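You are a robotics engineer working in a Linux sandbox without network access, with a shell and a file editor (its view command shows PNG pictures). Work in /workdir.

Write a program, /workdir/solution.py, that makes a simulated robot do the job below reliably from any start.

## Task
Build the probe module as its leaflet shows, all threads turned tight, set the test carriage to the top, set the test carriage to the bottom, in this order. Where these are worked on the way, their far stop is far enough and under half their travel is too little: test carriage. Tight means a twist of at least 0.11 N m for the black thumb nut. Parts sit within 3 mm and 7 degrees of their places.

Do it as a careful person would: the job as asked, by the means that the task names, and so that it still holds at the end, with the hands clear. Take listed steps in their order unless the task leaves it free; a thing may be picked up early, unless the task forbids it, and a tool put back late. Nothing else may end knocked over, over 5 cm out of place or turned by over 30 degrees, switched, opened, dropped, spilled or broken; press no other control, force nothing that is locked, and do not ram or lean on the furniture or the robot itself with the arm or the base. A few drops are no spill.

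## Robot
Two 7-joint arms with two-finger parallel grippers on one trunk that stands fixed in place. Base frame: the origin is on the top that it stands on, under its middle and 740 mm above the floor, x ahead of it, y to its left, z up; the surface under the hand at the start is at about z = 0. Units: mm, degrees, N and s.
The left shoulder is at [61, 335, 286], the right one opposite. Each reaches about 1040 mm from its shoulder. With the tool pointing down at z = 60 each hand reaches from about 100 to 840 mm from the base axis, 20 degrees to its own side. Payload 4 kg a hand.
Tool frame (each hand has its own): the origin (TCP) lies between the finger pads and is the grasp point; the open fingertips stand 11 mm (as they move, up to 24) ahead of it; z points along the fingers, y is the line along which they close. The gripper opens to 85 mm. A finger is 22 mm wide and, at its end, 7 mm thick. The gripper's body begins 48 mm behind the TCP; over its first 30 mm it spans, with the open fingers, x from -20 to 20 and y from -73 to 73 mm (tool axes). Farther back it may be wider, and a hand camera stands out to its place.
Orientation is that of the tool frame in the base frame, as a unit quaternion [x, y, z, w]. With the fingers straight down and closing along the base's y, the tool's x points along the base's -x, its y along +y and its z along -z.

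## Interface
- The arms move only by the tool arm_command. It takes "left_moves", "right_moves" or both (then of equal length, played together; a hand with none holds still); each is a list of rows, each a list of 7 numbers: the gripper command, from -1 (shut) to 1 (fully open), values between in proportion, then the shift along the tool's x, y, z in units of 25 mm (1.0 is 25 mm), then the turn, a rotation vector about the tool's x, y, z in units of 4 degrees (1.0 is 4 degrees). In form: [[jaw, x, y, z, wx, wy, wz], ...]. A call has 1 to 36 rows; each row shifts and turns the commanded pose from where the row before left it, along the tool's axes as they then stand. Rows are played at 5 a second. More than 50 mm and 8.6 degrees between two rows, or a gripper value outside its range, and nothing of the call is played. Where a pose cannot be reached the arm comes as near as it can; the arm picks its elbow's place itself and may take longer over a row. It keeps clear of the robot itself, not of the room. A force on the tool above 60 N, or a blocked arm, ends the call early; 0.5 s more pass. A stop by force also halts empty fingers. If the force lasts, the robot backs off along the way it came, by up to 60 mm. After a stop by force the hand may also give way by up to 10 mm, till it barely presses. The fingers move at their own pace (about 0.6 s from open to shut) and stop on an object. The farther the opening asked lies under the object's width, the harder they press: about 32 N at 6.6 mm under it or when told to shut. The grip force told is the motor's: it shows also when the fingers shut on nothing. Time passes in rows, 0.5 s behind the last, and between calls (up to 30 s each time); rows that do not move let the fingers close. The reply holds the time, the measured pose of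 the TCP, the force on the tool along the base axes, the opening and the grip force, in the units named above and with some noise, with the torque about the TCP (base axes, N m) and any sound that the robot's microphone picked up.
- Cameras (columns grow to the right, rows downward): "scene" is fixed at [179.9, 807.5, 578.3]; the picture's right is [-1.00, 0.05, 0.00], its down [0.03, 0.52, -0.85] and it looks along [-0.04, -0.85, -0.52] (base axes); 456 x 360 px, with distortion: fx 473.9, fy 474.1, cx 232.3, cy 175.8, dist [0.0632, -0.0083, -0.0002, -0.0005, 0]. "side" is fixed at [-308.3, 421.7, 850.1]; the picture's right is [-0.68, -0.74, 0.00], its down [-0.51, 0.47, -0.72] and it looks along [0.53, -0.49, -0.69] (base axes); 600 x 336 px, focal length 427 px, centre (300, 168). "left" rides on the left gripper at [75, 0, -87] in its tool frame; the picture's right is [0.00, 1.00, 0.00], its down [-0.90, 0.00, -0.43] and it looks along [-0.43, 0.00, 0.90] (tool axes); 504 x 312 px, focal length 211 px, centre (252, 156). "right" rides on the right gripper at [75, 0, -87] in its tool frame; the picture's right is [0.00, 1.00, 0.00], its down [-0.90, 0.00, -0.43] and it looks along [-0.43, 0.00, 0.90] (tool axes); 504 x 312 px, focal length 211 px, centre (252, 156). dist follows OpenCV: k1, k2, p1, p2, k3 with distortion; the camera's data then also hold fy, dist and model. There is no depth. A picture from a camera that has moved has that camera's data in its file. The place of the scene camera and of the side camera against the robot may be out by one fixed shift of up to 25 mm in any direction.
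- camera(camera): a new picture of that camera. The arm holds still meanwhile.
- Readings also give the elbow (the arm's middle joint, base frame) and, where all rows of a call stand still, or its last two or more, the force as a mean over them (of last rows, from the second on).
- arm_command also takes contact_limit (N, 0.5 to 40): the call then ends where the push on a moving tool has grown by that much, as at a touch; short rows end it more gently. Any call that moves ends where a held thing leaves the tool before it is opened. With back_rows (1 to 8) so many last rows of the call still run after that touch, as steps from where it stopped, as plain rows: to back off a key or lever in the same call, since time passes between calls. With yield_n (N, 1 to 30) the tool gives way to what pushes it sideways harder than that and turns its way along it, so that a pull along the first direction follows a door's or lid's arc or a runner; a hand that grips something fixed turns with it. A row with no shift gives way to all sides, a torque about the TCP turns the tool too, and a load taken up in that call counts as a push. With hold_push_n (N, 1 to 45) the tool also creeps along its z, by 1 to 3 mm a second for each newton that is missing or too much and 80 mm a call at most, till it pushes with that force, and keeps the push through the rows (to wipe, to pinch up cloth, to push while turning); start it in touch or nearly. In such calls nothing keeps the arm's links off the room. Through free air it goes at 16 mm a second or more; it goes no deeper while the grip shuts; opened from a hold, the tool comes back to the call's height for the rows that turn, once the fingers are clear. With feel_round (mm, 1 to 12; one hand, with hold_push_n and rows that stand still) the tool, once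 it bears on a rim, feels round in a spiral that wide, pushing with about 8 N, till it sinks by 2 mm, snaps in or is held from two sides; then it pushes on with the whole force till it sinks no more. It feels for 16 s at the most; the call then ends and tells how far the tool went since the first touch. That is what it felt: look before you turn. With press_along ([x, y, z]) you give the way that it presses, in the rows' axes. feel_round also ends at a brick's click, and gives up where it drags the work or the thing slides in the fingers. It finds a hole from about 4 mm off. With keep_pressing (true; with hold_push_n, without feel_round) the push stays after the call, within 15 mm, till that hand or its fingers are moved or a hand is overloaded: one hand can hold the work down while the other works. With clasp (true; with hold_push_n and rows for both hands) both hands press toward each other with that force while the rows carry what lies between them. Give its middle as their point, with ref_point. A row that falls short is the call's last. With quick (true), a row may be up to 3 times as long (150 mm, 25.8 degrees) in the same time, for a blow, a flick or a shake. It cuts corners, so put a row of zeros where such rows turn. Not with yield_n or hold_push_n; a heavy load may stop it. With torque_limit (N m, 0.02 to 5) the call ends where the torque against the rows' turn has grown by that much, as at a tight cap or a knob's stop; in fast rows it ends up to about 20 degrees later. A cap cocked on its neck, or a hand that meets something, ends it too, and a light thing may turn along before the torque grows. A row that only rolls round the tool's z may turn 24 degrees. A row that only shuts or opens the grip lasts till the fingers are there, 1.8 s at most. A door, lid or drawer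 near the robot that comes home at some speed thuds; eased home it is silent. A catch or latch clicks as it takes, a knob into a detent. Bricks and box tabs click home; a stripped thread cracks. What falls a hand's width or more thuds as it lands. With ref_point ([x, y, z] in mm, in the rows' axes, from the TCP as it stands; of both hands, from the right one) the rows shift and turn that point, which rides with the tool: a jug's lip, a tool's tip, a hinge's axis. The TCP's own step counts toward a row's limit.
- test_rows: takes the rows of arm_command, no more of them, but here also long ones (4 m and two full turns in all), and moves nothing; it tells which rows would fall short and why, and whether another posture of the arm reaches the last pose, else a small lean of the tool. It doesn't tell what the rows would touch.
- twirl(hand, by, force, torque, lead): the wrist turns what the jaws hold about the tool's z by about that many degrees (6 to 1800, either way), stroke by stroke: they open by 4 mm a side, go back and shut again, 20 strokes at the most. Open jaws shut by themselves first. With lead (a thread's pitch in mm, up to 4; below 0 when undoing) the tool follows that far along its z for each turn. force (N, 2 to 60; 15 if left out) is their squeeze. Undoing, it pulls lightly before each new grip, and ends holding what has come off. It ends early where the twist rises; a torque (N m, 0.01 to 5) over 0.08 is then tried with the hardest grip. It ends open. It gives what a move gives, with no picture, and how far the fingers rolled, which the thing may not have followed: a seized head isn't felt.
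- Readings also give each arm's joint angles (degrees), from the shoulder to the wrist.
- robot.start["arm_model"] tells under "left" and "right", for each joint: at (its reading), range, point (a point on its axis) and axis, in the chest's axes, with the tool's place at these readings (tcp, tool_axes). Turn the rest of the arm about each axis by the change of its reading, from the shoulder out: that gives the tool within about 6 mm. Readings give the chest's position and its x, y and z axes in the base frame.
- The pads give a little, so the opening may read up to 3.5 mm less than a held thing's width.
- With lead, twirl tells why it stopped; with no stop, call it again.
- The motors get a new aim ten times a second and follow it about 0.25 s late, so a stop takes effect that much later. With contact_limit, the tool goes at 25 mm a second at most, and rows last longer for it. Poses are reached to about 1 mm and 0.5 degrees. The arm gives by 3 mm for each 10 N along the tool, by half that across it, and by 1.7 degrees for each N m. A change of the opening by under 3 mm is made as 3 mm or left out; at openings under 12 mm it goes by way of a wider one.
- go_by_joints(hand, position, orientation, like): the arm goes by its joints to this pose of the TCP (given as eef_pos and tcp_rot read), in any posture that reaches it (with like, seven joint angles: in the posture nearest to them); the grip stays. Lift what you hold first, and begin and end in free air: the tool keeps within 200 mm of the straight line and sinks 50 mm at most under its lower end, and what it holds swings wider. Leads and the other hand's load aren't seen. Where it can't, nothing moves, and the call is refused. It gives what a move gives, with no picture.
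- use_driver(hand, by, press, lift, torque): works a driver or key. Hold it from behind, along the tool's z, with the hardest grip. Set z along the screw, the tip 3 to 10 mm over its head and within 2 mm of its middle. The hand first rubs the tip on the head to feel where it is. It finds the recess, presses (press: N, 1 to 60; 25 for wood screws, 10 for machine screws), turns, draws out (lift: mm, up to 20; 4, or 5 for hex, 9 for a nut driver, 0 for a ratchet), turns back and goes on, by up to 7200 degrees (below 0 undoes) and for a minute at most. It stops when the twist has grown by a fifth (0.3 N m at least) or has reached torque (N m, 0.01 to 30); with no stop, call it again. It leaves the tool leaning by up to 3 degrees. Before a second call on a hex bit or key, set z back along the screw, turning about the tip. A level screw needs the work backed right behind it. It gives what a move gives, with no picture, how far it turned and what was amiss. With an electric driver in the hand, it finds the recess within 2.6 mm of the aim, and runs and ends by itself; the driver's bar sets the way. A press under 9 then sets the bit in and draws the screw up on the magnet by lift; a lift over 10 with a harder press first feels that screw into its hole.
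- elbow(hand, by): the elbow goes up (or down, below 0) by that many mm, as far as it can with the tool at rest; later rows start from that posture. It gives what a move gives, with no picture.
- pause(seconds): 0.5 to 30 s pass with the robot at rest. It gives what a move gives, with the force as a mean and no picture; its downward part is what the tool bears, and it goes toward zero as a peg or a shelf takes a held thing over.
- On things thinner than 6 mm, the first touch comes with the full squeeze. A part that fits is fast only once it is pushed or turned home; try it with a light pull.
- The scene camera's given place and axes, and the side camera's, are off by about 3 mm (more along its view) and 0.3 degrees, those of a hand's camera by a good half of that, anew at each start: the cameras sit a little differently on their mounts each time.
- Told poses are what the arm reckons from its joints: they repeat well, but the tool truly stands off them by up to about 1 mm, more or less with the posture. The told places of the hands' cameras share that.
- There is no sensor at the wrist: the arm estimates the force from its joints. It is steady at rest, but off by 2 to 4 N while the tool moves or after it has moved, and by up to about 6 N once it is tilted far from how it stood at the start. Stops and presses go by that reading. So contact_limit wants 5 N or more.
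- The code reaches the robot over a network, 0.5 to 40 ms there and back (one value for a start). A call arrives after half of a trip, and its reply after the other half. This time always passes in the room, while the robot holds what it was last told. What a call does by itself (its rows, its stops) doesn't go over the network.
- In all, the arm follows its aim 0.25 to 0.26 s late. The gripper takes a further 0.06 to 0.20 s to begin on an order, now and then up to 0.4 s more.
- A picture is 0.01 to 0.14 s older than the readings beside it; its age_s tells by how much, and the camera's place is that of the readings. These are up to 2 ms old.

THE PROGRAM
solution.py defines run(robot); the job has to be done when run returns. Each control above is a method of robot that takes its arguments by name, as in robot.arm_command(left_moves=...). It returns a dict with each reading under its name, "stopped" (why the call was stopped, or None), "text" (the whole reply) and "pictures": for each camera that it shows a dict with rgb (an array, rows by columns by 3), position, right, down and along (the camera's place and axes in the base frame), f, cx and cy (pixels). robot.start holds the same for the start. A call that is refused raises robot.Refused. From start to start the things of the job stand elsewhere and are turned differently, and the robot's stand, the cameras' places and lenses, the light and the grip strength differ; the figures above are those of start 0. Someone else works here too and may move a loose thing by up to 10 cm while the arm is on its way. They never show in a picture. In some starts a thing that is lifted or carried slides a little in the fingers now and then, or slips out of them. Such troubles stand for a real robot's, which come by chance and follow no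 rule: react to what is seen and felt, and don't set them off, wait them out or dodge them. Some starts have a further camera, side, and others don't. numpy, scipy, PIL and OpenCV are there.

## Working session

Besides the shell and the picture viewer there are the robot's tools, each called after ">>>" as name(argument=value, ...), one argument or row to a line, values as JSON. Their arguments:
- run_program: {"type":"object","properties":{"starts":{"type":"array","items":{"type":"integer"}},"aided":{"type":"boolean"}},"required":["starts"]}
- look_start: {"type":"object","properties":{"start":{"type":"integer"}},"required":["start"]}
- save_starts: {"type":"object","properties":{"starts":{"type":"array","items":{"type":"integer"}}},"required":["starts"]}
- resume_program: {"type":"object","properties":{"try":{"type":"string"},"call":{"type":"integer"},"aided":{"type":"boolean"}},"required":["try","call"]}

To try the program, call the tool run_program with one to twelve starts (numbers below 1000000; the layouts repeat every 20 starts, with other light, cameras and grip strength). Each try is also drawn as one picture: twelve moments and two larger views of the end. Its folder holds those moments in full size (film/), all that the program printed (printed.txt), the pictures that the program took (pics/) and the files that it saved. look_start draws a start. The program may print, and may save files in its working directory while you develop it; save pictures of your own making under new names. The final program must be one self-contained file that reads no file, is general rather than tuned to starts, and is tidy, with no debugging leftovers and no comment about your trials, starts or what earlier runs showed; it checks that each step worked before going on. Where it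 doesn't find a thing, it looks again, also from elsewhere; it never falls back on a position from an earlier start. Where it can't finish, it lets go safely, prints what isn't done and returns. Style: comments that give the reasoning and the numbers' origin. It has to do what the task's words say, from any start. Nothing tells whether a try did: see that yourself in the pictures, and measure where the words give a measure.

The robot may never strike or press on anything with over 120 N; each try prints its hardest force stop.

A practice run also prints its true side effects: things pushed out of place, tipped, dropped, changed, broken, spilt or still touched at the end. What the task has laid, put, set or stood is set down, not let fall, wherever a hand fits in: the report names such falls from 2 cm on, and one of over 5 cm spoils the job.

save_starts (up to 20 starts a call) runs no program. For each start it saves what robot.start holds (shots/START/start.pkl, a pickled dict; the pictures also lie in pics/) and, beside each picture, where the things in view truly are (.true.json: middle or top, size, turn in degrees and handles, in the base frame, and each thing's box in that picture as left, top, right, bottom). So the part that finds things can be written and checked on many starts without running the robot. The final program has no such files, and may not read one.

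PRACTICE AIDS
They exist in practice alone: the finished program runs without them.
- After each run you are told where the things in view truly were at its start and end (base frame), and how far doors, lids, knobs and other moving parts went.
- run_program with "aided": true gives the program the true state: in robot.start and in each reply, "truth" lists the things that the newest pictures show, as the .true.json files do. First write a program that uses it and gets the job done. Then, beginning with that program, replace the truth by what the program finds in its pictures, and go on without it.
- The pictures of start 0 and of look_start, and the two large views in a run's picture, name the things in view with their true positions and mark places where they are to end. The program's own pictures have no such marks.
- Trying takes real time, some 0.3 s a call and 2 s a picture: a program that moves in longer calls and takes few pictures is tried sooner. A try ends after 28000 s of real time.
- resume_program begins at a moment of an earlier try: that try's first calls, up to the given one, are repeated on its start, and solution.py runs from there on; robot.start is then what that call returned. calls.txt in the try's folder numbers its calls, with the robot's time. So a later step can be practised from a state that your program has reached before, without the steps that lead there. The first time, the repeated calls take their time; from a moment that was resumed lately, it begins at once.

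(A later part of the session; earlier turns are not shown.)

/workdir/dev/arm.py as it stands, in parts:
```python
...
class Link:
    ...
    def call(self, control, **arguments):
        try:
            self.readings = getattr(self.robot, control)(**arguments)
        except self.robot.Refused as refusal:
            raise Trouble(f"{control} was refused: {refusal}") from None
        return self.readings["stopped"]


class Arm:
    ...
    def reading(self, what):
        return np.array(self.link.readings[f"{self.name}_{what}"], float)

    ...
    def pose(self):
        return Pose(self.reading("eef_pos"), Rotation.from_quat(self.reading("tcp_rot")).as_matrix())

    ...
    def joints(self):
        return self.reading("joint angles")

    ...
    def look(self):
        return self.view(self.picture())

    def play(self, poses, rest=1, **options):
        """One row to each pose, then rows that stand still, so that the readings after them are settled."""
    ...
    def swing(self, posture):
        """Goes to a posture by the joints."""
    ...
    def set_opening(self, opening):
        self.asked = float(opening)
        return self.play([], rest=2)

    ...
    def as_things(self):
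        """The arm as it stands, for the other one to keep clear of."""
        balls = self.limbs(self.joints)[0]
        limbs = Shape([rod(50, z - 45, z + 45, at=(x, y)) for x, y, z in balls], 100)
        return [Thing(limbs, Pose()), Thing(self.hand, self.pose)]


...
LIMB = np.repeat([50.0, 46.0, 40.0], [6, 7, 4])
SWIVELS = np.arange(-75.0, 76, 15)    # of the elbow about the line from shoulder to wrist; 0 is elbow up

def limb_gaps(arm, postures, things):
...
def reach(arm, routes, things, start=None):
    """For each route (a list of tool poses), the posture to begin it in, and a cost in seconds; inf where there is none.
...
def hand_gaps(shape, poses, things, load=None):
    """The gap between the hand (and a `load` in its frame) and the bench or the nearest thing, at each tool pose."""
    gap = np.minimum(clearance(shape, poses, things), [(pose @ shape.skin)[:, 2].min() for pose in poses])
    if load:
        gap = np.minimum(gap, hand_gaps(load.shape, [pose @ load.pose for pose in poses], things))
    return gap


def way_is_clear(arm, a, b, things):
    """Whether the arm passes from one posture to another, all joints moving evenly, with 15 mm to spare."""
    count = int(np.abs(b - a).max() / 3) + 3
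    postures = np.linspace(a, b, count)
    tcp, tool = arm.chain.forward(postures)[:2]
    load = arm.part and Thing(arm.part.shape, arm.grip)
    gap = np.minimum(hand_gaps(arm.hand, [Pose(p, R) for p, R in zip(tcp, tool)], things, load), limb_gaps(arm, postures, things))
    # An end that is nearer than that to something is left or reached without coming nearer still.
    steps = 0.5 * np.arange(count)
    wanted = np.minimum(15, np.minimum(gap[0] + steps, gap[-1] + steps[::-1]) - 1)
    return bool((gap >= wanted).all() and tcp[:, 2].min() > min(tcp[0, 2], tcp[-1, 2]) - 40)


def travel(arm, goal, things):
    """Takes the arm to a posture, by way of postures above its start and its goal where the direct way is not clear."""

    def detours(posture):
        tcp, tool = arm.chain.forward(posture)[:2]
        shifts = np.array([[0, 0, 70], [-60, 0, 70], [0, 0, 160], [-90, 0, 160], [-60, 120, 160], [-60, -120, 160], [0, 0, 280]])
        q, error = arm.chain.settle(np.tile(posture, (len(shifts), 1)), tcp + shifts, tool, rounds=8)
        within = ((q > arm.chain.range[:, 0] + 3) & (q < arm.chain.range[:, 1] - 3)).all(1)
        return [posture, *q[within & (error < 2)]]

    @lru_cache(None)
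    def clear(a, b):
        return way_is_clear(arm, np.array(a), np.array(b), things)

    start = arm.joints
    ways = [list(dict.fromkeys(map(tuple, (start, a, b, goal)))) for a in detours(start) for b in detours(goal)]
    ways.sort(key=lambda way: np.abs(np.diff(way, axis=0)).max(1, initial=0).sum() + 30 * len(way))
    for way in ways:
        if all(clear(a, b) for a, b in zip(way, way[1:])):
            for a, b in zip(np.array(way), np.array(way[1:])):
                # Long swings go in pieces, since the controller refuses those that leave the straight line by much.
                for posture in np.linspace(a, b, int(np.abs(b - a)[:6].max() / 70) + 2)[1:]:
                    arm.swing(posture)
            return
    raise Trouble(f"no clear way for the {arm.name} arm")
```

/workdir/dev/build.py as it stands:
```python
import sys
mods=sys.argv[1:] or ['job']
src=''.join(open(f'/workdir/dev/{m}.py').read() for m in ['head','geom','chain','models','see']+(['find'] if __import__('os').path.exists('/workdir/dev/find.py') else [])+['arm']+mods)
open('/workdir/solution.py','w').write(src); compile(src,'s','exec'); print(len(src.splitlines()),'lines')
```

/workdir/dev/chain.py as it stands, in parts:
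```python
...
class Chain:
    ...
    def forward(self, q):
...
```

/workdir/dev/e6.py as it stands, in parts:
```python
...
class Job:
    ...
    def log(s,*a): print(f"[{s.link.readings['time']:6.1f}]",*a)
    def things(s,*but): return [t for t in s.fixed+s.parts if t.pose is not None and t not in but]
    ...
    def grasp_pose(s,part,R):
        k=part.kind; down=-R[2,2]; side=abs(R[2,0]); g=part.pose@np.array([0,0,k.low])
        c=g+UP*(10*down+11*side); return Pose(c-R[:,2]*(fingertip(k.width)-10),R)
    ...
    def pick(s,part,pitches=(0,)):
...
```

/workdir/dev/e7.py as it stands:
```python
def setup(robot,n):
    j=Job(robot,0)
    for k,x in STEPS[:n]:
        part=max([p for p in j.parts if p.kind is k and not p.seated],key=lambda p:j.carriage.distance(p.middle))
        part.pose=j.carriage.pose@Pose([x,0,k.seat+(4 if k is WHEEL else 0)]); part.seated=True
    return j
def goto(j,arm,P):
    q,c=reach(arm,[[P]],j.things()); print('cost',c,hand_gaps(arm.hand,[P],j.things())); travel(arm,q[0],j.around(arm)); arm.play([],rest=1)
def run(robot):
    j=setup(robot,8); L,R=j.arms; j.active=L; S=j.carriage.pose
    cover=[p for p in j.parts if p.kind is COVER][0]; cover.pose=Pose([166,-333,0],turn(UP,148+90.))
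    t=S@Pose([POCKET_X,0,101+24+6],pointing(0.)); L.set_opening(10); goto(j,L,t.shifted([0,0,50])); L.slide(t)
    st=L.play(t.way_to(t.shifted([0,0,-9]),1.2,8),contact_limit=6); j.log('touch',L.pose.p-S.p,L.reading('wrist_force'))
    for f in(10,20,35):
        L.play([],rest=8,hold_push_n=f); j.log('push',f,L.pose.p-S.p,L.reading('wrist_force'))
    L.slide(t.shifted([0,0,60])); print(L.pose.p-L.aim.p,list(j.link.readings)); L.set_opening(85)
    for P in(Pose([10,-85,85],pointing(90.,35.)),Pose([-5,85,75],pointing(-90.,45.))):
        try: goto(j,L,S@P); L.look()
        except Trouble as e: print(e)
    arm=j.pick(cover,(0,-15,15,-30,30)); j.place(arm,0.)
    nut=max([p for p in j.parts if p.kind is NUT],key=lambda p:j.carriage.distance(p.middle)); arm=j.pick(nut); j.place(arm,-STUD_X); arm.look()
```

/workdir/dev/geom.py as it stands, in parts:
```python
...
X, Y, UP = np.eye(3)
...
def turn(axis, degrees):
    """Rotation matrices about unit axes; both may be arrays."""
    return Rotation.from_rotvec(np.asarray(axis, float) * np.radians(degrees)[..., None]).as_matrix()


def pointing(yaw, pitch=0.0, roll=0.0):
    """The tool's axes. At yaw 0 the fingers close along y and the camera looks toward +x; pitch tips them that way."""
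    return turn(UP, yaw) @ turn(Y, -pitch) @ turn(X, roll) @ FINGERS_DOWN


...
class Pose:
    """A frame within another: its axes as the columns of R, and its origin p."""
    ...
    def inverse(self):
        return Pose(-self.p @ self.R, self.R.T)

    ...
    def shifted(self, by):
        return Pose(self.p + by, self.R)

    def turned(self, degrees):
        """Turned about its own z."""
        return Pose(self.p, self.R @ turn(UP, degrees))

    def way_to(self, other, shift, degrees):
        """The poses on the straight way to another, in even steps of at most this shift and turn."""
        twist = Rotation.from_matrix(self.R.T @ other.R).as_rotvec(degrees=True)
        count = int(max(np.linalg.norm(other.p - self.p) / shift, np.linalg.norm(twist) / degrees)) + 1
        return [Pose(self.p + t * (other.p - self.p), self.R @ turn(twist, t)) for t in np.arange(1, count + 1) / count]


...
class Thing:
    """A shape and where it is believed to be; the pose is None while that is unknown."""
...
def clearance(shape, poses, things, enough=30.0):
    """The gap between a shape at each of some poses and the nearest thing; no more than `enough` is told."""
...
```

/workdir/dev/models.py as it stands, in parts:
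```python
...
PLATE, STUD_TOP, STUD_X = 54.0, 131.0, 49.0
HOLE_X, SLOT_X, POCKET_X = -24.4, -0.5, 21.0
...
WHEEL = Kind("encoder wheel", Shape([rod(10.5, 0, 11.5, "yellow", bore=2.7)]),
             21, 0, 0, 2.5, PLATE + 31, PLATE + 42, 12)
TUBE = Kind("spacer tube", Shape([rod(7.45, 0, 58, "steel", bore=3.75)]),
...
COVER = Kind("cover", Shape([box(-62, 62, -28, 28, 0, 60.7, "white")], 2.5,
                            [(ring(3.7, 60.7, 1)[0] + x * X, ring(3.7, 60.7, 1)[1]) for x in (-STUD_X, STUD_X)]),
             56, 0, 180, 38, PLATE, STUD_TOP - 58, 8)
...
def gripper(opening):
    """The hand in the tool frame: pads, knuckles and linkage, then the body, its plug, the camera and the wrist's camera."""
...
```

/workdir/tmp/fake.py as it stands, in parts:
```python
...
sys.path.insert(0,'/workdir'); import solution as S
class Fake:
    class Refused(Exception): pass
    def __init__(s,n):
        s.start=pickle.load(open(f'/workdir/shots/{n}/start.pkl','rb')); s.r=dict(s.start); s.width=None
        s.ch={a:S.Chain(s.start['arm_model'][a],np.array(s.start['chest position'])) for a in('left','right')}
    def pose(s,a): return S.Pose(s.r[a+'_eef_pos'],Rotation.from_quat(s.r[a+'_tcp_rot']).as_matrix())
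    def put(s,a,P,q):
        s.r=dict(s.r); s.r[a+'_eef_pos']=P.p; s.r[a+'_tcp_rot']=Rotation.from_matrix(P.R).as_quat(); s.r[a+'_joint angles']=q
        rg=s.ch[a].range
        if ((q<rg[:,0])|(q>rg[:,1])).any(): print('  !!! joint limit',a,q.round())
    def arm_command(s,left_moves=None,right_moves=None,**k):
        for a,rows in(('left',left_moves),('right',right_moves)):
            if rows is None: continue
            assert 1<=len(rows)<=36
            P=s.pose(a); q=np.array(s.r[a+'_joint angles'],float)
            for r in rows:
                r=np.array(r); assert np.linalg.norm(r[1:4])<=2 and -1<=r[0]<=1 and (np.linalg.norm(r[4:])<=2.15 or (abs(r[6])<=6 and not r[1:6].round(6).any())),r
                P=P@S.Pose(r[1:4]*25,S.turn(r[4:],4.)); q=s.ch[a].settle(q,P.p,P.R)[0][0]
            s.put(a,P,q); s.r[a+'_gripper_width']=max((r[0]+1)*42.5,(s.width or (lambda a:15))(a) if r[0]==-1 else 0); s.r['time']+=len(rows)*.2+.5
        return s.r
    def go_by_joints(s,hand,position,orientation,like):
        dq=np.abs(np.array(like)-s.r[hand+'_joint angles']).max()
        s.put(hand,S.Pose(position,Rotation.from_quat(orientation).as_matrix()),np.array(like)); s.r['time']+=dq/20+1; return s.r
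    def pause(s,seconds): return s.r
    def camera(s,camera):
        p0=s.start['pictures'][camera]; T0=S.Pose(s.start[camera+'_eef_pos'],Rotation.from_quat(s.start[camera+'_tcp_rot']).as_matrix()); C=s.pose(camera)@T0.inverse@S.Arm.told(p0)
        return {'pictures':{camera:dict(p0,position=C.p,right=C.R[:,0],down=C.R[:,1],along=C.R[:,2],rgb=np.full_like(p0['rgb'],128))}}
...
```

```bash
cd /workdir && export OMP_NUM_THREADS=1 OPENBLAS_NUM_THREADS=1 && cat > dev/e8.py <<'E'
def run(robot):
    j=setup(robot,8); L,R=j.arms; j.active=L; S=j.carriage.pose
    cover=[p for p in j.parts if p.kind is COVER][0]; cover.pose=Pose([166,-333,0],turn(UP,148+90.))
    goto(j,L,Pose([260,-200,200],pointing(58.,0.)))
    def rows(poses):
        out=[];a=L.aim
        for p in poses:
            s=a.inverse@p; out.append([1,*(s.p/25).tolist(),*(Rotation.from_matrix(s.R).as_rotvec(degrees=True)/4).tolist()]); a=p
        return out
    own=[j.fixed[3],*j.fixed[5:7],*R.as_things()]
    for pt in(0,-15,-30,-45):
      for dx in (0,20,40):
        g=j.grasp_pose(cover,pointing(58.,pt*1.)).shifted([dx,0,0]); h=g@Pose([0,0,-50])
        r=robot.test_rows(left_moves=rows([h,g])); q,c=reach(L,[[h,g]],j.things())
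        print(pt,dx,clearance(gripper(85),[h,g],own,100.),limb_gaps(L,q,own),q.round(),c,'|',r['text'][:600])
    print(r)
E
python dev/build.py e6 e7 e8
```

```text
910 lines
```

>>> resume_program(
  try="runs/008_start0",
  call=217,
)

```text
start 0: the program ran to its end; ended at 277 s after 14 calls; force stops 0; side effects: none; picture: runs/011_start0/film.png
truly, at the start (base frame, mm): brass guide bush middle [92.0, 116.0, 10.0], turned -79.0 degrees; red probe plunger middle [244.0, 233.0, 28.0], turned -174.0 degrees; blue coil spring middle [250.0, 306.0, 17.0], turned 58.0 degrees; green sensor board middle [382.0, 229.0, 20.0], turned -67.0 degrees; small square motor middle [163.0, -124.0, 21.0], turned 91.0 degrees; spacer tube middle [135.0, -43.0, 29.0], turned -44.0 degrees; spacer tube middle [163.0, -208.0, 29.0], turned 21.0 degrees; white module cover middle [230.0, -303.0, 30.0], turned 149.0 degrees; yellow encoder wheel middle [302.0, -105.0, 6.0], turned 110.0 degrees; black thumb nut middle [355.0, 86.0, 7.0], turned 80.0 degrees; black thumb nut middle [300.0, -56.0, 7.0], turned -7.0 degrees; test carriage middle [365.0, 53.0, 63.0], slid to 0.0 (shut 0.0, open 150.0); probe module leaflet middle [584.0, -199.0, 133.0], turned -89.0 degrees; wooden parts holder middle [341.0, 212.0, 12.0], turned -67.0 degrees; purple motor driver middle [355.0, 355.0, 13.0], turned -90.0 degrees; yellow fuse module middle [285.0, 355.0, 14.0], turned -90.0 degrees
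truly, at the end (base frame, mm): brass guide bush middle [271.0, 55.0, 55.0], turned -100.0 degrees; red probe plunger middle [271.0, 55.0, 59.0], turned -151.0 degrees; blue coil spring middle [271.0, 56.0, 92.0], turned 98.0 degrees; green sensor board middle [297.0, 54.0, 75.0], turned -90.0 degrees; small square motor middle [316.0, 55.0, 76.0], turned 90.0 degrees; spacer tube middle [246.0, 55.0, 84.0], turned -45.0 degrees; spacer tube middle [344.0, 55.0, 84.0], turned 23.0 degrees; white module cover middle [166.0, -333.0, 30.0], turned 148.0 degrees; yellow encoder wheel middle [315.0, 55.0, 95.0], turned 103.0 degrees; black thumb nut middle [355.0, 86.0, 7.0], turned 80.0 degrees; black thumb nut middle [300.0, -56.0, 7.0], turned -7.0 degrees; test carriage middle [365.0, 53.0, 63.0], slid to -0.0 (shut 0.0, open 150.0); probe module leaflet middle [584.0, -199.0, 133.0], turned -89.0 degrees
truly, parts that move: test carriage slides from 0 (shut) to 150 (open) mm: 0 at the start, 0 to 0 on the way, -0 at the end
cost [1.78] [30.]
0 0 [-14.53 -14.53] [11.02] [[81. 61. -0. 43.  0. 76. 41.]] [3.48] | left hand would fall short: row 1, 2 (row 1: the arm would meet the other arm; short by 31.0 mm and 0.0 degrees; no clear posture reaches the last pose from here; it does with the tool turned by [-13.0, 8.0, 0.0] degrees about the base axes)
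0 20 [2.72 2.72] [31.02] [[79. 61. -0. 42.  0. 77. 43.]] [0.68] | every row is in reach
0 40 [21.31 21.31] [50.29] [[77. 62. -0. 40.  0. 78. 45.]] [0.71] | every row is in reach
-15 0 [-1.4  -7.72] [44.18] [[ 75.  50.  -0.  67. -14.  53.  55.]] [0.48] | every row is in reach
-15 20 [18.57 12.09] [44.34] [[ 73.  51.  -0.  66. -14.  54.  56.]] [0.45] | every row is in reach
-15 40 [38.56 31.99] [44.54] [[ 71.  52.  -0.  64. -14.  55.  58.]] [0.41] | every row is in reach
-30 0 [28.57  8.04] [43.03] [[ 68.  47.  -0.  84. -40.  38.  84.]] [1.02] | every row is in reach
-30 20 [46.61 27.25] [43.07] [[ 66.  47.  -0.  82. -40.  40.  84.]] [1.] | every row is in reach
-30 40 [65.26 46.04] [43.15] [[ 64.  48.  -0.  80. -39.  42.  85.]] [0.98] | every row is in reach
-45 0 [39.06  9.18] [43.02] [[ 61.  48.  -0.  94. -76.  40. 124.]] [1.91] | every row is in reach
-45 20 [56.53 28.42] [43.1] [[ 59.  49.  -0.  92. -73.  41. 123.]] [1.84] | every row is in reach
-45 40 [74.73 47.94] [43.23] [[ 57.  50.  -0.  90. -71.  43. 121.]] [1.77] | every row is in reach
{'stopped': None, 'text': 'every row is in reach', 'every row is in reach': '', 'pictures': {}}
```

```bash
cd /workdir && cat runs/011_start0/printed.txt | cut -c1-700; ls runs/010_start0/pics | tail -5
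```

```text
cost [1.78] [30.]
0 0 [-14.53 -14.53] [11.02] [[81. 61. -0. 43.  0. 76. 41.]] [3.48] | left hand would fall short: row 1, 2 (row 1: the arm would meet the other arm; short by 31.0 mm and 0.0 degrees; no clear posture reaches the last pose from here; it does with the tool turned by [-13.0, 8.0, 0.0] degrees about the base axes)
0 20 [2.72 2.72] [31.02] [[79. 61. -0. 42.  0. 77. 43.]] [0.68] | every row is in reach
0 40 [21.31 21.31] [50.29] [[77. 62. -0. 40.  0. 78. 45.]] [0.71] | every row is in reach
-15 0 [-1.4  -7.72] [44.18] [[ 75.  50.  -0.  67. -14.  53.  55.]] [0.48] | every row is in reach
-15 20 [18.57 12.09] [44.34] [[ 73.  51.  -0.  66. -14.  54.  56.]] [0.45] | every row is in reach
-15 40 [38.56 31.99] [44.54] [[ 71.  52.  -0.  64. -14.  55.  58.]] [0.41] | every row is in reach
-30 0 [28.57  8.04] [43.03] [[ 68.  47.  -0.  84. -40.  38.  84.]] [1.02] | every row is in reach
-30 20 [46.61 27.25] [43.07] [[ 66.  47.  -0.  82. -40.  40.  84.]] [1.] | every row is in reach
-30 40 [65.26 46.04] [43.15] [[ 64.  48.  -0.  80. -39.  42.  85.]] [0.98] | every row is in reach
-45 0 [39.06  9.18] [43.02] [[ 61.  48.  -0.  94. -76.  40. 124.]] [1.91] | every row is in reach
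-45 20 [56.53 28.42] [43.1] [[ 59.  49.  -0.  92. -73.  41. 123.]] [1.84] | every row is in reach
-45 40 [74.73 47.94] [43.23] [[ 57.  50.  -0.  90. -71.  43. 121.]] [1.77] | every row is in reach
{'stopped': None, 'text': 'every row is in reach', 'every row is in reach': '', 'pictures': {}}
253_left.json
253_left.png
267_left.json
267_left.png
```

```bash
cd /workdir && export OMP_NUM_THREADS=1 OPENBLAS_NUM_THREADS=1 && python dev/build.py e6 e7 && tail -8 runs/010_start0/calls.txt && cd tmp && sed -i 's/^        dq=np.abs/        if VERB: print("   joints",hand,np.round(s.r[hand+"_joint angles"]),"->",np.round(like),np.round(position))\n        dq=np.abs/; s/^class Fake:/VERB=len(sys.argv)>1\nclass Fake:/' fake.py && python fake.py v | cut -c1-200 | grep -E "PICK|PLACE|cost|rror|joints"
```

```text
894 lines
223 280.1 s arm_command
224 282.2 s arm_command
225 284.3 s arm_command
226 285.4 s arm_command
227 286.9 s arm_command
228 293.4 s go_by_joints
229 294.1 s arm_command
230 294.1 s camera
cost [0.81] [29.47]
   joints left [ 16.   9. -24.  88.   4.  84. 140.] -> [ 47.  18.   0. 111.  -0.  52. 133.] [316.  55. 181.]
cost [2.85] [25.5]
   joints left [ 47.  17.   0. 110.  -0.  53. 133.] -> [65. 54.  0. 73. 14. 85. 19.] [305. -30.  85.]
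cost [inf] [30.]
[  23.3] PICK cover left yaw 58 tilt 30 q [ 68.  47.  -0.  83. -41.  38.  84.] gap 11.2 cpu 0.1
   joints left [65. 54.  0. 73. 14. 85. 19.] -> [ 76.  39.   3.  84. -38.  42.  73.] [ 121. -310.  170.]
   joints left [ 76.  39.   3.  84. -38.  42.  73.] -> [ 68.  47.  -0.  83. -41.  38.  84.] [ 181. -310.  100.]
[  36.3] PLACE yaw 180 q [  68.   11.    0.  125.   44.   41. -101.] gap 13.6
   joints left [ 70.  42.   3.  81. -38.  45.  78.] -> [68. 23.  0. 99. -1. 49. -5.] [ 239. -116.  203.]
   joints left [68. 23.  0. 99. -1. 49. -5.] -> [ 66.   4.  -2. 117.  36.  53. -88.] [325.  55. 277.]
   joints left [ 66.   4.  -2. 117.  36.  53. -88.] -> [  68.   11.    0.  125.   44.   41. -101.] [325.  55. 207.]
[  62.8] PICK thumb nut left yaw 180 tilt 0 q [ 47.  33. -27. 107.  21.  45. -85.] gap 3.9 cpu 0.1
   joints left [  74.   13.   -1.  130.   50.   39. -115.] -> [ 70.   5.  -4. 123.  39.  51. -99.] [290.  55. 245.]
   joints left [ 70.   5.  -4. 123.  39.  51. -99.] -> [ 47.  33. -27. 107.  21.  45. -85.] [230. -56. 109.]
[  75.5] PLACE yaw -61 q [  72.   22.   36.  110.  -16.   53. -148.] gap 3.3
   joints left [ 39.  35. -28.  99.  20.  51. -76.] -> [ 43.  26. -32.  99.  15.  60. -79.] [240. -56. 199.]
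   joints left [ 43.  26. -32.  99.  15.  60. -79.] -> [  72.   22.   36.  110.  -16.   53. -148.] [330.  55. 173.]
```

```bash
cd /workdir && ls runs/010_start0/pics | grep png | tail -3; cat tmp/up.py
```

```text
253_left.png
267_left.png
import sys,cv2,numpy as np
# usage: up.py out scale files...
out=sys.argv[1]; s=float(sys.argv[2]); fs=sys.argv[3:]
ims=[cv2.imread(f) for f in fs]
ims=[cv2.resize(i,None,fx=s,fy=s,interpolation=cv2.INTER_CUBIC) for i in ims]
W=max(i.shape[1] for i in ims);H=max(i.shape[0] for i in ims)
n=len(ims); c=1 if n==1 else (2 if n<=6 else (3 if n<=12 else 4)); r=(n+c-1)//c
o=np.zeros((H*r,W*c,3),np.uint8)
for k,i in enumerate(ims):
    o[(k//c)*H:(k//c)*H+i.shape[0],(k%c)*W:(k%c)*W+i.shape[1]]=i
cv2.imwrite(out,o)
```

```bash
cd /workdir && export OMP_NUM_THREADS=1 OPENBLAS_NUM_THREADS=1 && cat > dev/e8.py <<'E'
def run(robot):
    j=setup(robot,8); L,R=j.arms; j.active=L; S=j.carriage.pose
    cover=[p for p in j.parts if p.kind is COVER][0]; cover.pose=Pose([166,-333,0],turn(UP,148+90.))
    own=[j.fixed[3],*j.fixed[5:7],*R.as_things()]
    L.set_opening(85)
    A=np.array([65,54,0,73,14,85,19.]); B=np.array([76,39,3,84,-38,42,73.]); M=np.array([66,30,0,85,0,60,40.])
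    def tr(name,q):
        p,Rr=(a[0] for a in L.chain.forward(q)[:2]); t0=j.link.readings['time']; q0=L.joints
        try: L.swing(q); r='ok'
        except Trouble as e: r=str(e)
        print(name,p.round(),clearance(gripper(85),[Pose(p,Rr)],own,100.),limb_gaps(L,q,own),r,L.joints-q,'dq',np.abs(q-q0).max().round(),'t',round(j.link.readings['time']-t0,1)); return r=='ok'
    tr('M',M); tr('B',B); tr('M',M)
    for d in(2,4,6,9,12):
        if tr(f'B-{d}',B-[d,0,0,0,0,0,0]): break
    tr('M',M); tr('A',A)
    for d in(0,2,4,6,9,12):
        if tr(f'A>B-{d}',B-[d,0,0,0,0,0,0]): break
    tr('M',M); tr('roll',M+[0,0,0,0,0,0,100]); tr('roll',M+[0,0,0,0,0,0,-200]); tr('M',M)
E
python dev/build.py e6 e7 e8; python tmp/up.py tmp/a.png 2.5 runs/010_start0/pics/267_left.png
```

```text
912 lines
```

>>> resume_program(
  try="runs/008_start0",
  call=217,
)

```text
start 0: the program ran to its end; ended at 324 s after 15 calls; force stops 0; side effects: none; picture: runs/012_start0/film.png
truly, at the start (base frame, mm): brass guide bush middle [92.0, 116.0, 10.0], turned -79.0 degrees; red probe plunger middle [244.0, 233.0, 28.0], turned -174.0 degrees; blue coil spring middle [250.0, 306.0, 17.0], turned 58.0 degrees; green sensor board middle [382.0, 229.0, 20.0], turned -67.0 degrees; small square motor middle [163.0, -124.0, 21.0], turned 91.0 degrees; spacer tube middle [135.0, -43.0, 29.0], turned -44.0 degrees; spacer tube middle [163.0, -208.0, 29.0], turned 21.0 degrees; white module cover middle [230.0, -303.0, 30.0], turned 149.0 degrees; yellow encoder wheel middle [302.0, -105.0, 6.0], turned 110.0 degrees; black thumb nut middle [355.0, 86.0, 7.0], turned 80.0 degrees; black thumb nut middle [300.0, -56.0, 7.0], turned -7.0 degrees; test carriage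 middle [365.0, 53.0, 63.0], slid to 0.0 (shut 0.0, open 150.0); probe module leaflet middle [584.0, -199.0, 133.0], turned -89.0 degrees; wooden parts holder middle [341.0, 212.0, 12.0], turned -67.0 degrees; purple motor driver middle [355.0, 355.0, 13.0], turned -90.0 degrees; yellow fuse module middle [285.0, 355.0, 14.0], turned -90.0 degrees
truly, at the end (base frame, mm): brass guide bush middle [271.0, 55.0, 55.0], turned -100.0 degrees; red probe plunger middle [271.0, 55.0, 59.0], turned -151.0 degrees; blue coil spring middle [271.0, 56.0, 92.0], turned 98.0 degrees; green sensor board middle [297.0, 54.0, 75.0], turned -90.0 degrees; small square motor middle [316.0, 55.0, 76.0], turned 90.0 degrees; spacer tube middle [246.0, 55.0, 84.0], turned -45.0 degrees; spacer tube middle [344.0, 55.0, 84.0], turned 23.0 degrees; white module cover middle [166.0, -333.0, 30.0], turned 148.0 degrees; yellow encoder wheel middle [315.0, 55.0, 95.0], turned 103.0 degrees; black thumb nut middle [355.0, 86.0, 7.0], turned 80.0 degrees; black thumb nut middle [300.0, -56.0, 7.0], turned -7.0 degrees; test carriage middle [365.0, 53.0, 63.0], slid to -0.0 (shut 0.0, open 150.0); probe module leaflet middle [584.0, -199.0, 133.0], turned -89.0 degrees; wooden parts holder middle [341.0, 212.0, 12.0], turned -67.0 degrees
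truly, parts that move: test carriage slides from 0 (shut) to 150 (open) mm: 0 at the start, 0 to 0 on the way, -0 at the end
M [ 271. -148.  209.] [100.] [46.34] ok [-1.   0.  -1.6  0.   0.9 -0.1 -0.7] dq 84.0 t 5.0
B [ 118. -313.  176.] [-27.63] [43.42] go_by_joints was refused: it found no way there; nothing moved [-11.   -9.   -4.6   1.   38.9  17.9 -33.7] dq 39.0 t 0.0
M [ 271. -148.  209.] [100.] [46.34] ok [-1.   0.  -1.6  0.1  0.9 -0.2 -0.7] dq 2.0 t 0.7
B-2 [ 140. -310.  176.] [-8.11] [43.37] go_by_joints was refused: it found no way there; nothing moved [ -9.   -9.   -4.6   1.1  38.9  17.8 -33.7] dq 39.0 t 0.0
B-4 [ 163. -307.  176.] [9.57] [43.31] ok [-0.7  0.  -1.4  0.   1.2 -0.5 -0.9] dq 39.0 t 2.6
M [ 271. -148.  209.] [100.] [46.34] ok [-0.8  0.  -1.5 -0.1  1.   0.  -0.7] dq 37.0 t 2.7
A [309. -31.  89.] [100.] [45.02] ok [-0.4  0.1 -0.8 -0.2  0.4  0.3 -0.5] dq 25.0 t 2.0
A>B-0 [ 118. -313.  176.] [-27.63] [43.42] go_by_joints was refused: it found no way there; nothing moved [-11.4  15.1  -3.8 -11.2  52.4  43.3 -54.5] dq 54.0 t 0.0
A>B-2 [ 140. -310.  176.] [-8.11] [43.37] go_by_joints was refused: it found no way there; nothing moved [ -9.4  15.1  -3.8 -11.2  52.4  43.3 -54.5] dq 54.0 t 0.0
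A>B-4 [ 163. -307.  176.] [9.57] [43.31] ok [-1.   0.  -1.7 -0.1  1.4 -0.5 -0.9] dq 54.0 t 3.4
M [ 271. -148.  209.] [100.] [46.34] ok [-1.3  0.  -2.   0.   1.1  0.  -0.9] dq 37.0 t 2.7
roll [ 271. -148.  209.] [100.] [46.34] ok [-0.7  0.  -1.1  0.   0.7 -0.1 -0.5] dq 101.0 t 5.7
roll [ 271. -148.  209.] [100.] [46.34] ok [ 0.8 -0.1  1.3  0.1 -0.7 -0.1  0.5] dq 300.0 t 15.7
M [ 271. -148.  209.] [100.] [46.34] ok [-1.7  0.  -2.5  0.2  1.4 -0.3 -1.1] dq 200.0 t 10.7
```

View /workdir/tmp/a.png

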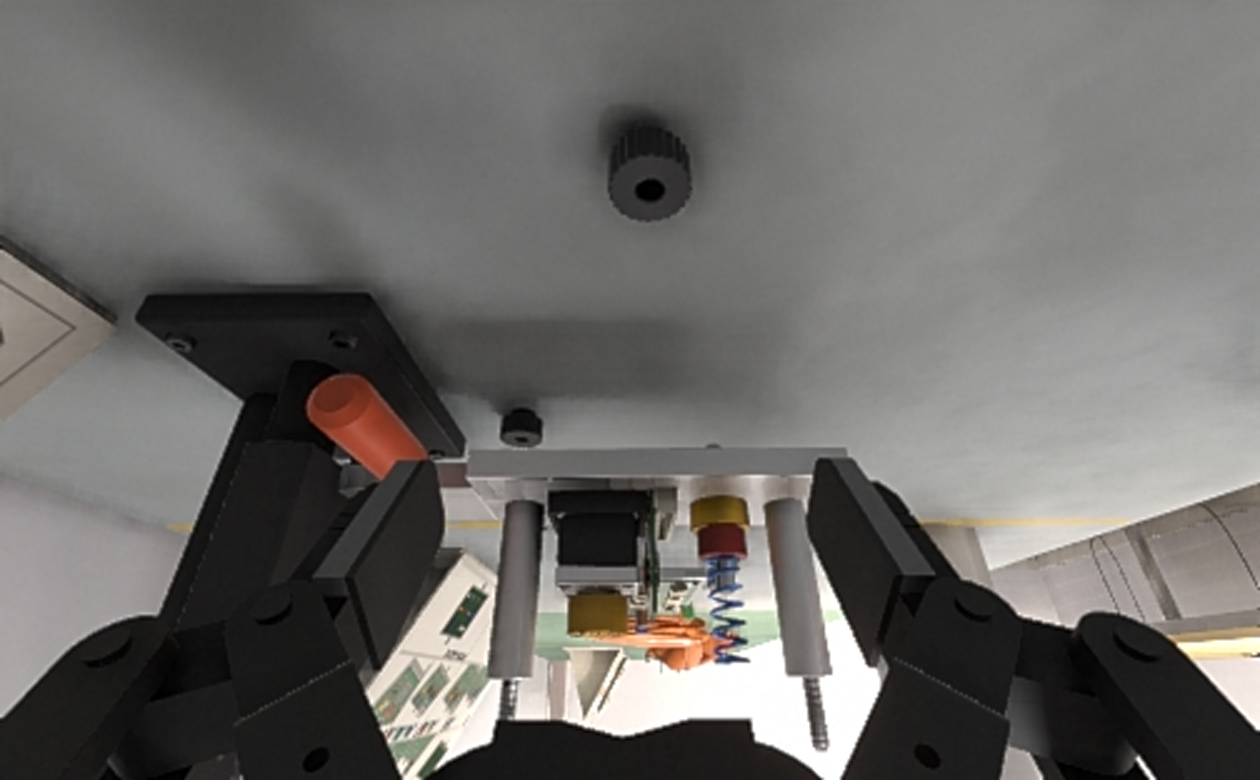

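```bash
cd /workdir && export OMP_NUM_THREADS=1 OPENBLAS_NUM_THREADS=1 && python - <<'E'
s=open('dev/arm.py').read()
a=s.index('def way_is_clear'); b=s.index('def travel')
s=s[:a]+'''def gaps(arm, postures, things):
    """The gap between the arm, with its hand and load, and the nearest thing, in each posture."""
    tools = [Pose(p, R) for p, R in zip(*arm.chain.forward(postures)[:2])]
    load = arm.part and Thing(arm.part.shape, arm.grip)
    return np.minimum(hand_gaps(arm.hand, tools, things, load), limb_gaps(arm, postures, things))


def way_is_clear(arm, a, b, things):
    """Whether the arm passes from one posture to another, all joints moving evenly, with SPARE mm to spare."""
    postures = np.linspace(a, b, int(np.abs(b - a).max() / 3) + 3)
    gap, height = gaps(arm, postures, things), arm.chain.forward(postures)[0][:, 2]
    # An end that is nearer than that to something is left or reached without coming nearer still.
    steps = 0.5 * np.arange(len(gap))
    wanted = np.minimum(SPARE, np.minimum(gap[0] + steps, gap[-1] + steps[::-1]) - 1)
    return bool((gap >= wanted).all() and height.min() > min(height[0], height[-1]) - 40)


'''+s[b:]
s=s.replace("return [posture, *q[within & (error < 2)]]","return [posture, *q[within & (error < 2) & (gaps(arm, q, things) > SPARE + 1)]]")
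s=s.replace("[-60, -120, 160], [0, 0, 280]])","[-60, -120, 160], [0, 0, 280],\n                           [60, 0, 70], [90, 0, 160]])")
s=s.replace("SWIVELS = np.arange","SPARE = 15.0\nSWIVELS = np.arange")
open('dev/arm.py','w').write(s)
s=open('dev/e7.py').read()
a=s.index("    t=S@Pose([POCKET_X"); b=s.index("    arm=j.pick(cover")
s=s[:a]+s[b:]
open('dev/e7.py','w').write(s)
s=open('dev/models.py').read()
s=s.replace("PLATE + 31, PLATE + 42, 12)","PLATE + 34, PLATE + 42, 25)")
open('dev/models.py','w').write(s)
E
python dev/build.py e6 e7 && cd tmp && python fake.py v| cut -c1-200 | grep -E "PICK|PLACE|cost|rror|joints"
```

```text
892 lines
[   0.0] PICK cover left yaw 58 tilt 30 q [ 68.  47.  -0.  83. -41.  38.  84.] gap 11.2 cpu 0.0
   joints left [ 16.   9. -24.  88.   4.  84. 140.] -> [ 72.  19.   3. 100. -35.  47.  74.] [ 121. -190.  260.]
   joints left [ 72.  19.   3. 100. -35.  47.  74.] -> [ 68.  47.  -0.  83. -41.  38.  84.] [ 181. -310.  100.]
[  14.5] PLACE yaw 180 q [  68.   11.    0.  125.   44.   41. -101.] gap 13.6Traceback (most recent call last):
  File "/workdir/tmp/fake.py", line 36, in <module>
    t=time.time(); S.run(Fake(0)); print(time.time()-t)
                   ~~~~~^^^^^^^^^
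  File "/workdir/solution.py", line 891, in run
    arm=j.pick(cover,(0,-15,15,-30,30)); j.place(arm,0.)
                                         ~~~~~~~^^^^^^^^
  File "/workdir/solution.py", line 860, in place
    travel(arm,q[i],s.around(arm)); arm.play([],rest=1); v=[arm.look()]; arm.slide(h); v.append(arm.look())
    ~~~~~~^^^^^^^^^^^^^^^^^^^^^^^^
  File "/workdir/solution.py", line 777, in travel
    raise Trouble(f"no clear way for the {arm.name} arm")
solution.Trouble: no clear way for the left arm
```

>>> resume_program(
  try="runs/008_start0",
  call=217,
)

```text
start 0: the program ran to its end; ended at 335 s after 47 calls; force stops 0; side effects: em nut1 is still touched; picture: runs/013_start0/film.png
truly, at the start (base frame, mm): brass guide bush middle [92.0, 116.0, 10.0], turned -79.0 degrees; red probe plunger middle [244.0, 233.0, 28.0], turned -174.0 degrees; blue coil spring middle [250.0, 306.0, 17.0], turned 58.0 degrees; green sensor board middle [382.0, 229.0, 20.0], turned -67.0 degrees; small square motor middle [163.0, -124.0, 21.0], turned 91.0 degrees; spacer tube middle [135.0, -43.0, 29.0], turned -44.0 degrees; spacer tube middle [163.0, -208.0, 29.0], turned 21.0 degrees; white module cover middle [230.0, -303.0, 30.0], turned 149.0 degrees; yellow encoder wheel middle [302.0, -105.0, 6.0], turned 110.0 degrees; black thumb nut middle [355.0, 86.0, 7.0], turned 80.0 degrees; black thumb nut middle [300.0, -56.0, 7.0], turned -7.0 degrees; test carriage middle [365.0, 53.0, 63.0], slid to 0.0 (shut 0.0, open 150.0); probe module leaflet middle [584.0, -199.0, 133.0], turned -89.0 degrees; wooden parts holder middle [341.0, 212.0, 12.0], turned -67.0 degrees; purple motor driver middle [355.0, 355.0, 13.0], turned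 -90.0 degrees; yellow fuse module middle [285.0, 355.0, 14.0], turned -90.0 degrees
truly, at the end (base frame, mm): red probe plunger middle [271.0, 55.0, 59.0], turned -151.0 degrees; blue coil spring middle [271.0, 56.0, 92.0], turned 98.0 degrees; green sensor board middle [297.0, 54.0, 75.0], turned -90.0 degrees; small square motor middle [316.0, 55.0, 76.0], turned 90.0 degrees; spacer tube middle [246.0, 55.0, 84.0], turned -45.0 degrees; spacer tube middle [344.0, 55.0, 84.0], turned 23.0 degrees; white module cover middle [296.0, 54.0, 86.0], turned -90.0 degrees; yellow encoder wheel middle [315.0, 55.0, 95.0], turned 103.0 degrees; black thumb nut middle [355.0, 86.0, 7.0], turned 80.0 degrees; black thumb nut middle [247.0, 54.0, 139.0], turned 112.0 degrees; test carriage middle [365.0, 53.0, 63.0], slid to -0.0 (shut 0.0, open 150.0); wooden parts holder middle [341.0, 212.0, 12.0], turned -67.0 degrees; white safety link middle [215.0, 355.0, 14.0], turned -90.0 degrees; yellow fuse module middle [285.0, 355.0, 14.0], turned -90.0 degrees; purple motor driver middle [355.0, 355.0, 13.0], turned -90.0 degrees; grey terminal block middle [215.0, 420.0, 13.0], turned -90.0 degrees
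truly, parts that move: test carriage slides from 0 (shut) to 150 (open) mm: 0 at the start, 0 to 0 on the way, -0 at the end
 0.06  1.04] 0.4 0.97 w 56.1
[ 283.6] PLACE yaw 180 q [  68.   11.    0.  125.   45.   41. -101.] gap 13.6
[ 297.6]   in hand [-0.29 -0.13  0.  ] -0.0 0.95 [-0.19 -0.08  0.92] 0.4 0.96 w 56.1
[ 297.6]   in hand [-0.23 -0.11  0.  ] -0.0 0.96 [-0.04 -0.07  0.96] 0.5 0.96 w 56.1
[ 297.6]   stand single [ 0.66 -0.24  0.  ] 0.02 0.57
[ 297.6]   stand single [ 0.74 -0.14  0.  ] -0.01 0.6
[ 297.6]   stand both [ 0.72 -0.17  0.06] 0.01 0.62
[ 298.6] over [-0.21  0.47 81.74]
[ 305.0] insert stopped in row 29 (left hand): the force on the tool changed by as much as was asked; the commanded pose now lies on the row's line, as far along as the tool got [ 0.19 -0.53  1.64] [-2.1  0.6  2.1] .0], [0.0, 1.0, 0.0], [0.0, 0.0, 1.0]]
stopped in row 29 (left hand): the force on the tool changed by as much as was asked; the commanded pose now lies on the row's line, as far along as the tool got
[ 306.5] press None [ 0.19 -0.63  1.64] [-3.1  1.1  5.3] 56.1 
[ 307.4] ease [ 0.19 -0.63  1.64] [-2.1 -0.5  0. ]
[ 308.5] open [ 0.69 -0.53  1.74] [-3.8  0.1 -0.3] 63.3
[ 310.7]   seated [ 1.48 -0.26  0.61] 0.96
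[ 310.7] PICK thumb nut left yaw 180 tilt 0 q [ 47.  33. -27. 107.  21.  45. -85.] gap 3.9 cpu 0.1
[ 314.7] there [ 0.1  -0.1   0.24]
[ 316.2] settled [ 0.2  -0.1   0.24] 33.3
[ 317.3]   single [0.35 0.13 0.  ] -0.0 0.88
[ 317.3]   single [ 0.2  -0.14 -0.  ] -0.0 0.86
[ 317.3]   both [0.36 0.02 0.2 ] 0.86
[ 318.6] near [-0.26 -0.22 -0.26]
[ 320.3] down None [-0.26  0.18  0.04] [ 0.3 -0.2 -0.4]
[ 321.6] shut None 19.5 32.0 [-0.26  0.18  0.04] [ 0.4 -0.2 -0.5]
[ 324.2]   in hand [-1.47 -0.1   0.  ] 0.0 0.54 [-4.81  0.07  4.69] -0.1 0.57 w 19.5
[ 324.2] PLACE yaw -61 q [  72.   22.   36.  110.  -16.   53. -148.] gap 3.4
[ 332.1]   in hand [-1.08 -0.03  0.  ] 0.0 0.38 [-5.11 -0.01  5.17] 0.0 0.45 w 19.5
[ 332.1]   in hand [-0.8  -0.02  0.  ] 0.0 0.4 [ 0.48 -0.01 -1.35] 1.5 0.43 w 19.5
[ 332.1]   stand single [-0.81  0.21 -0.  ] 0.08 0.59
[ 332.1]   stand single [-0.28 -0.33 -0.  ] 0.21 0.63
[ 332.1]   stand both [-0.36 -0.23 -0.23] 0.22 0.6
[ 333.3] over [ 0.38  0.04 21.43]
[ 335.3] insert stopped in row 7 (left hand): the force on the tool changed by as much as was asked; the commanded pose now lies on the row's line, as far along as the tool got [-0.12  0.04 17.53] [-2.2  0.4 -0.2] 0.0], [0.0, 1.0, 0.0], [0.0, 0.0, 1.0]]
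stopped in row 7 (left hand): the force on the tool changed by as much as was asked; the commanded pose now lies on the row's line, as far along as the tool got
```

```bash
cd /workdir && export OMP_NUM_THREADS=1 OPENBLAS_NUM_THREADS=1 && tail -4 runs/013_start0/calls.txt && cat > dev/e8.py <<'E'
def brief(j): 
    return ' | '.join(l for l in j.link.readings['text'].splitlines() if not l.startswith(('left_','right_','chest','time')))
def run(robot):
    j=setup(robot,9); L,R=j.arms; j.active=L; S=j.carriage.pose; L.asked=0
    j.log(L.pose.p-S.p,L.pose.yaw,L.joints)
    for by in (60,200,720):
        st=j.link.call('twirl',hand='left',by=by,lead=1.0,torque=0.16); j.log('twirl',by,L.pose.p-S.p,round(L.pose.yaw,1),L.joints[6],L.opening,L.force,brief(j)); L.look()
    print(list(j.link.readings))
E
python dev/build.py e6 e7 e8
```

```text
261 333.3 s arm_command
262 333.3 s camera
263 335.3 s arm_command
264 335.3 s camera
900 lines
```

>>> resume_program(
  try="runs/013_start0",
  call=264,
)

```text
start 0: the program ran to its end; ended at 346 s after 6 calls; force stops 0; side effects: em nut1 is still touched; picture: runs/014_start0/film.png
truly, at the start (base frame, mm): brass guide bush middle [92.0, 116.0, 10.0], turned -79.0 degrees; red probe plunger middle [244.0, 233.0, 28.0], turned -174.0 degrees; blue coil spring middle [250.0, 306.0, 17.0], turned 58.0 degrees; green sensor board middle [382.0, 229.0, 20.0], turned -67.0 degrees; small square motor middle [163.0, -124.0, 21.0], turned 91.0 degrees; spacer tube middle [135.0, -43.0, 29.0], turned -44.0 degrees; spacer tube middle [163.0, -208.0, 29.0], turned 21.0 degrees; white module cover middle [230.0, -303.0, 30.0], turned 149.0 degrees; yellow encoder wheel middle [302.0, -105.0, 6.0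], turned 110.0 degrees; black thumb nut middle [355.0, 86.0, 7.0], turned 80.0 degrees; black thumb nut middle [300.0, -56.0, 7.0], turned -7.0 degrees; test carriage middle [365.0, 53.0, 63.0], slid to 0.0 (shut 0.0, open 150.0); probe module leaflet middle [584.0, -199.0, 133.0], turned -89.0 degrees; wooden parts holder middle [341.0, 212.0, 12.0], turned -67.0 degrees; purple motor driver middle [355.0, 355.0, 13.0], turned -90.0 degrees; yellow fuse module middle [285.0, 355.0, 14.0], turned -90.0 degrees
truly, at the end (base frame, mm): red probe plunger middle [271.0, 55.0, 59.0], turned -151.0 degrees; blue coil spring middle [271.0, 56.0, 92.0], turned 98.0 degrees; green sensor board middle [297.0, 54.0, 75.0], turned -90.0 degrees; small square motor middle [316.0, 55.0, 76.0], turned 90.0 degrees; spacer tube middle [246.0, 55.0, 84.0], turned -45.0 degrees; spacer tube middle [344.0, 55.0, 84.0], turned 23.0 degrees; white module cover middle [296.0, 54.0, 86.0], turned -90.0 degrees; yellow encoder wheel middle [315.0, 55.0, 95.0], turned 103.0 degrees; black thumb nut middle [355.0, 86.0, 7.0], turned 80.0 degrees; black thumb nut middle [246.0, 55.0, 129.0], turned 57.0 degrees; test carriage middle [365.0, 53.0, 63.0], slid to -0.0 (shut 0.0, open 150.0); wooden parts holder middle [341.0, 212.0, 12.0], turned -67.0 degrees; white safety link middle [215.0, 355.0, 14.0], turned -90.0 degrees; yellow fuse module middle [285.0, 355.0, 14.0], turned -90.0 degrees; purple motor driver middle [355.0, 355.0, 13.0], turned -90.0 degrees; grey terminal block middle [215.0, 420.0, 13.0], turned -90.0 degrees
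truly, parts that move: test carriage slides from 0 (shut) to 150 (open) mm: 0 at the start, 0 to 0 on the way, -0 at the end
[ 335.3] [-49.2  -0.8 159.5] -60.512874327058526 [  83.3   16.6   34.2  120.8  -12.9   46.1 -160.7]
[ 341.3] twirl 60 [-48.8  -0.6 159.2] -120.2 -109.1 29.7 [-0.3 -0.5 -0.7] fingers rolled: 60.0 | strokes: 1
[ 343.6] twirl 200 [-49.1  -0.6 160. ] -120.2 -109.2 0.0 [-2.2 -3.  -0.7] fingers rolled: 0.0 | strokes: 0 | stopped: the jaws are shut, and hold nothing
[ 345.7] twirl 720 [-49.1  -0.6 160. ] -120.2 -109.2 0.0 [-2.2 -3.2 -0.7] fingers rolled: 0.0 | strokes: 0 | stopped: the jaws are shut, and hold nothing
['stopped', 'text', 'time', 'left_eef_pos', 'left_tcp_rot', 'left_wrist_force', 'left_mean force', 'left_moment', 'left_gripper_width', 'left_gripper_force', 'left_joint angles', 'left_elbow', 'right_eef_pos', 'right_tcp_rot', 'right_wrist_force', 'right_mean force', 'right_moment', 'right_gripper_width', 'right_gripper_force', 'right_joint angles', 'right_elbow', 'chest position', 'chest axes', 'fingers rolled', 'strokes', 'pictures']
```

```bash
cd /workdir && export OMP_NUM_THREADS=1 OPENBLAS_NUM_THREADS=1 && cat > dev/e8.py <<'E'
def brief(j): 
    return ' | '.join(l for l in j.link.readings['text'].splitlines() if not l.startswith(('left_','right_','chest','time')))
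def run(robot):
    j=setup(robot,9); L,R=j.arms; j.active=L; S=j.carriage.pose; L.asked=0
    j.log(L.pose.p-S.p,L.pose.yaw,L.joints)
    L.play([],rest=3,hold_push_n=9,feel_round=3); j.log('feel',L.pose.p-S.p,L.force,brief(j))
    L.play([],rest=5,hold_push_n=5); j.log('press',L.pose.p-S.p,L.force,brief(j)); L.look()
    for by in (200,360,720,720,720):
        st=j.link.call('twirl',hand='left',by=by,lead=1.0,torque=0.16); j.log('twirl',by,L.pose.p-S.p,round(L.pose.yaw,1),L.joints[6],L.opening,L.force,brief(j)); L.look()
        if st: break
E
python dev/build.py e6 e7 e8; ls runs/014_start0/pics | grep png | tail -4
```

```text
902 lines
304_left.png
307_left.png
309_left.png
311_left.png
```

>>> resume_program(
  try="runs/013_start0",
  call=264,
)

```text
start 0: the program ran to its end; ended at 512 s after 13 calls; force stops 0; side effects: none; picture: runs/015_start0/film.png
truly, at the start (base frame, mm): brass guide bush middle [92.0, 116.0, 10.0], turned -79.0 degrees; red probe plunger middle [244.0, 233.0, 28.0], turned -174.0 degrees; blue coil spring middle [250.0, 306.0, 17.0], turned 58.0 degrees; green sensor board middle [382.0, 229.0, 20.0], turned -67.0 degrees; small square motor middle [163.0, -124.0, 21.0], turned 91.0 degrees; spacer tube middle [135.0, -43.0, 29.0], turned -44.0 degrees; spacer tube middle [163.0, -208.0, 29.0], turned 21.0 degrees; white module cover middle [230.0, -303.0, 30.0], turned 149.0 degrees; yellow encoder wheel middle [302.0, -105.0, 6.0], turned 110.0 degrees; black thumb nut middle [355.0, 86.0, 7.0], turned 80.0 degrees; black thumb nut middle [300.0, -56.0, 7.0], turned -7.0 degrees; test carriage middle [365.0, 53.0, 63.0], slid to 0.0 (shut 0.0, open 150.0); probe module leaflet middle [584.0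, -199.0, 133.0], turned -89.0 degrees; wooden parts holder middle [341.0, 212.0, 12.0], turned -67.0 degrees; purple motor driver middle [355.0, 355.0, 13.0], turned -90.0 degrees; yellow fuse module middle [285.0, 355.0, 14.0], turned -90.0 degrees
truly, at the end (base frame, mm): white module cover middle [296.0, 54.0, 87.0], turned -90.0 degrees; black thumb nut middle [355.0, 86.0, 7.0], turned 80.0 degrees; black thumb nut middle [246.0, 55.0, 124.0], turned 86.0 degrees; test carriage middle [365.0, 53.0, 64.0], slid to 0.8 (shut 0.0, open 150.0); wooden parts holder middle [341.0, 212.0, 12.0], turned -67.0 degrees; white safety link middle [215.0, 355.0, 14.0], turned -90.0 degrees; yellow fuse module middle [285.0, 355.0, 14.0], turned -90.0 degrees; purple motor driver middle [355.0, 355.0, 13.0], turned -90.0 degrees; grey terminal block middle [215.0, 420.0, 13.0], turned -90.0 degrees; red fuse module middle [285.0, 420.0, 14.0], turned -90.0 degrees; purple motor driver middle [355.0, 420.0, 13.0], turned -90.0 degrees; probe module leaflet middle [584.0, -199.0, 133.0], turned -89.0 degrees
truly, parts that move: test carriage slides from 0 (shut) to 150 (open) mm: 0 at the start, 0 to 1.4 on the way, 0.8 at the end
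[ 335.3] [-49.3  -0.8 159.5] -60.512874327058526 [  83.3   16.6   34.2  120.8  -12.9   46.1 -160.7]
[ 340.7] feel [-49.9   0.7 149. ] [ 0.2 -1.2 -0.1] left joints allow a turn about the tool's z of: [360.0, -50.0] | the left tool went since the first touch: [-0.8, 1.5, -10.2] | stopped in row 3 (left hand): it sank and bears again, or is held from two sides; the commanded pose is now the measured one
[ 342.2] press [-49.9   0.7 149. ] [-0.8 -0.1  5.4] left joints allow a turn about the tool's z of: [360.0, -50.0]
[ 351.4] twirl 200 [-49.4  -0.6 146.6] 99.5 14.1 29.7 [-0.9 -2.7  0.7] fingers rolled: 200.0 | strokes: 2
[ 373.6] twirl 360 [-49.   -1.  146.3] -80.3 152.2 29.1 [ 0.1 -1.8  0.1] fingers rolled: 360.0 | strokes: 3
[ 430.1] twirl 720 [-49.2   0.3 143.6] -80.8 152.2 29.1 [-0.7 -1.8  0.4] fingers rolled: 720.0 | strokes: 5
[ 486.9] twirl 720 [-49.2   0.  142.4] -80.5 151.9 29.1 [-1.6 -1.7 -2.2] fingers rolled: 720.0 | strokes: 5
[ 512.2] twirl 720 [-49.3  -0.1 141.4] -19.8 104.3 29.1 [ 0.  -0.7  0.4] fingers rolled: 172.0 | strokes: 3 | stopped: the twist at the wrist rose to the torque asked for
```

```bash
cd /workdir && export OMP_NUM_THREADS=1 OPENBLAS_NUM_THREADS=1 && tail -4 runs/015_start0/calls.txt && cat > dev/e8.py <<'E'
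def brief(j): 
    return ' | '.join(l for l in j.link.readings['text'].splitlines() if not l.startswith(('left_','right_','chest','time','left joints')))
def run(robot):
    j=setup(robot,9); L,R=j.arms; j.active=L; S=j.carriage.pose; L.asked=29
    def say(w): j.log(w,(L.pose.p-S.p).round(1),round(L.pose.yaw,1),round(L.aim.yaw,1),L.opening,L.force,L.reading('moment'),brief(j))
    say('start')
    for d in(-48,-48,8,8,-8,-8,8):
        L.play(L.aim.way_to(L.aim.turned(d),9,8.01)); say(f'free {d}')
    L.set_opening(0); say('shut')
    for i in range(24):
        L.play([L.aim.turned(2 if i<10 else 8)]); say('t')
E
python dev/build.py e6 e7 e8
```

```text
274 486.9 s twirl
275 486.9 s camera
276 512.2 s twirl
277 512.2 s camera
903 lines
```

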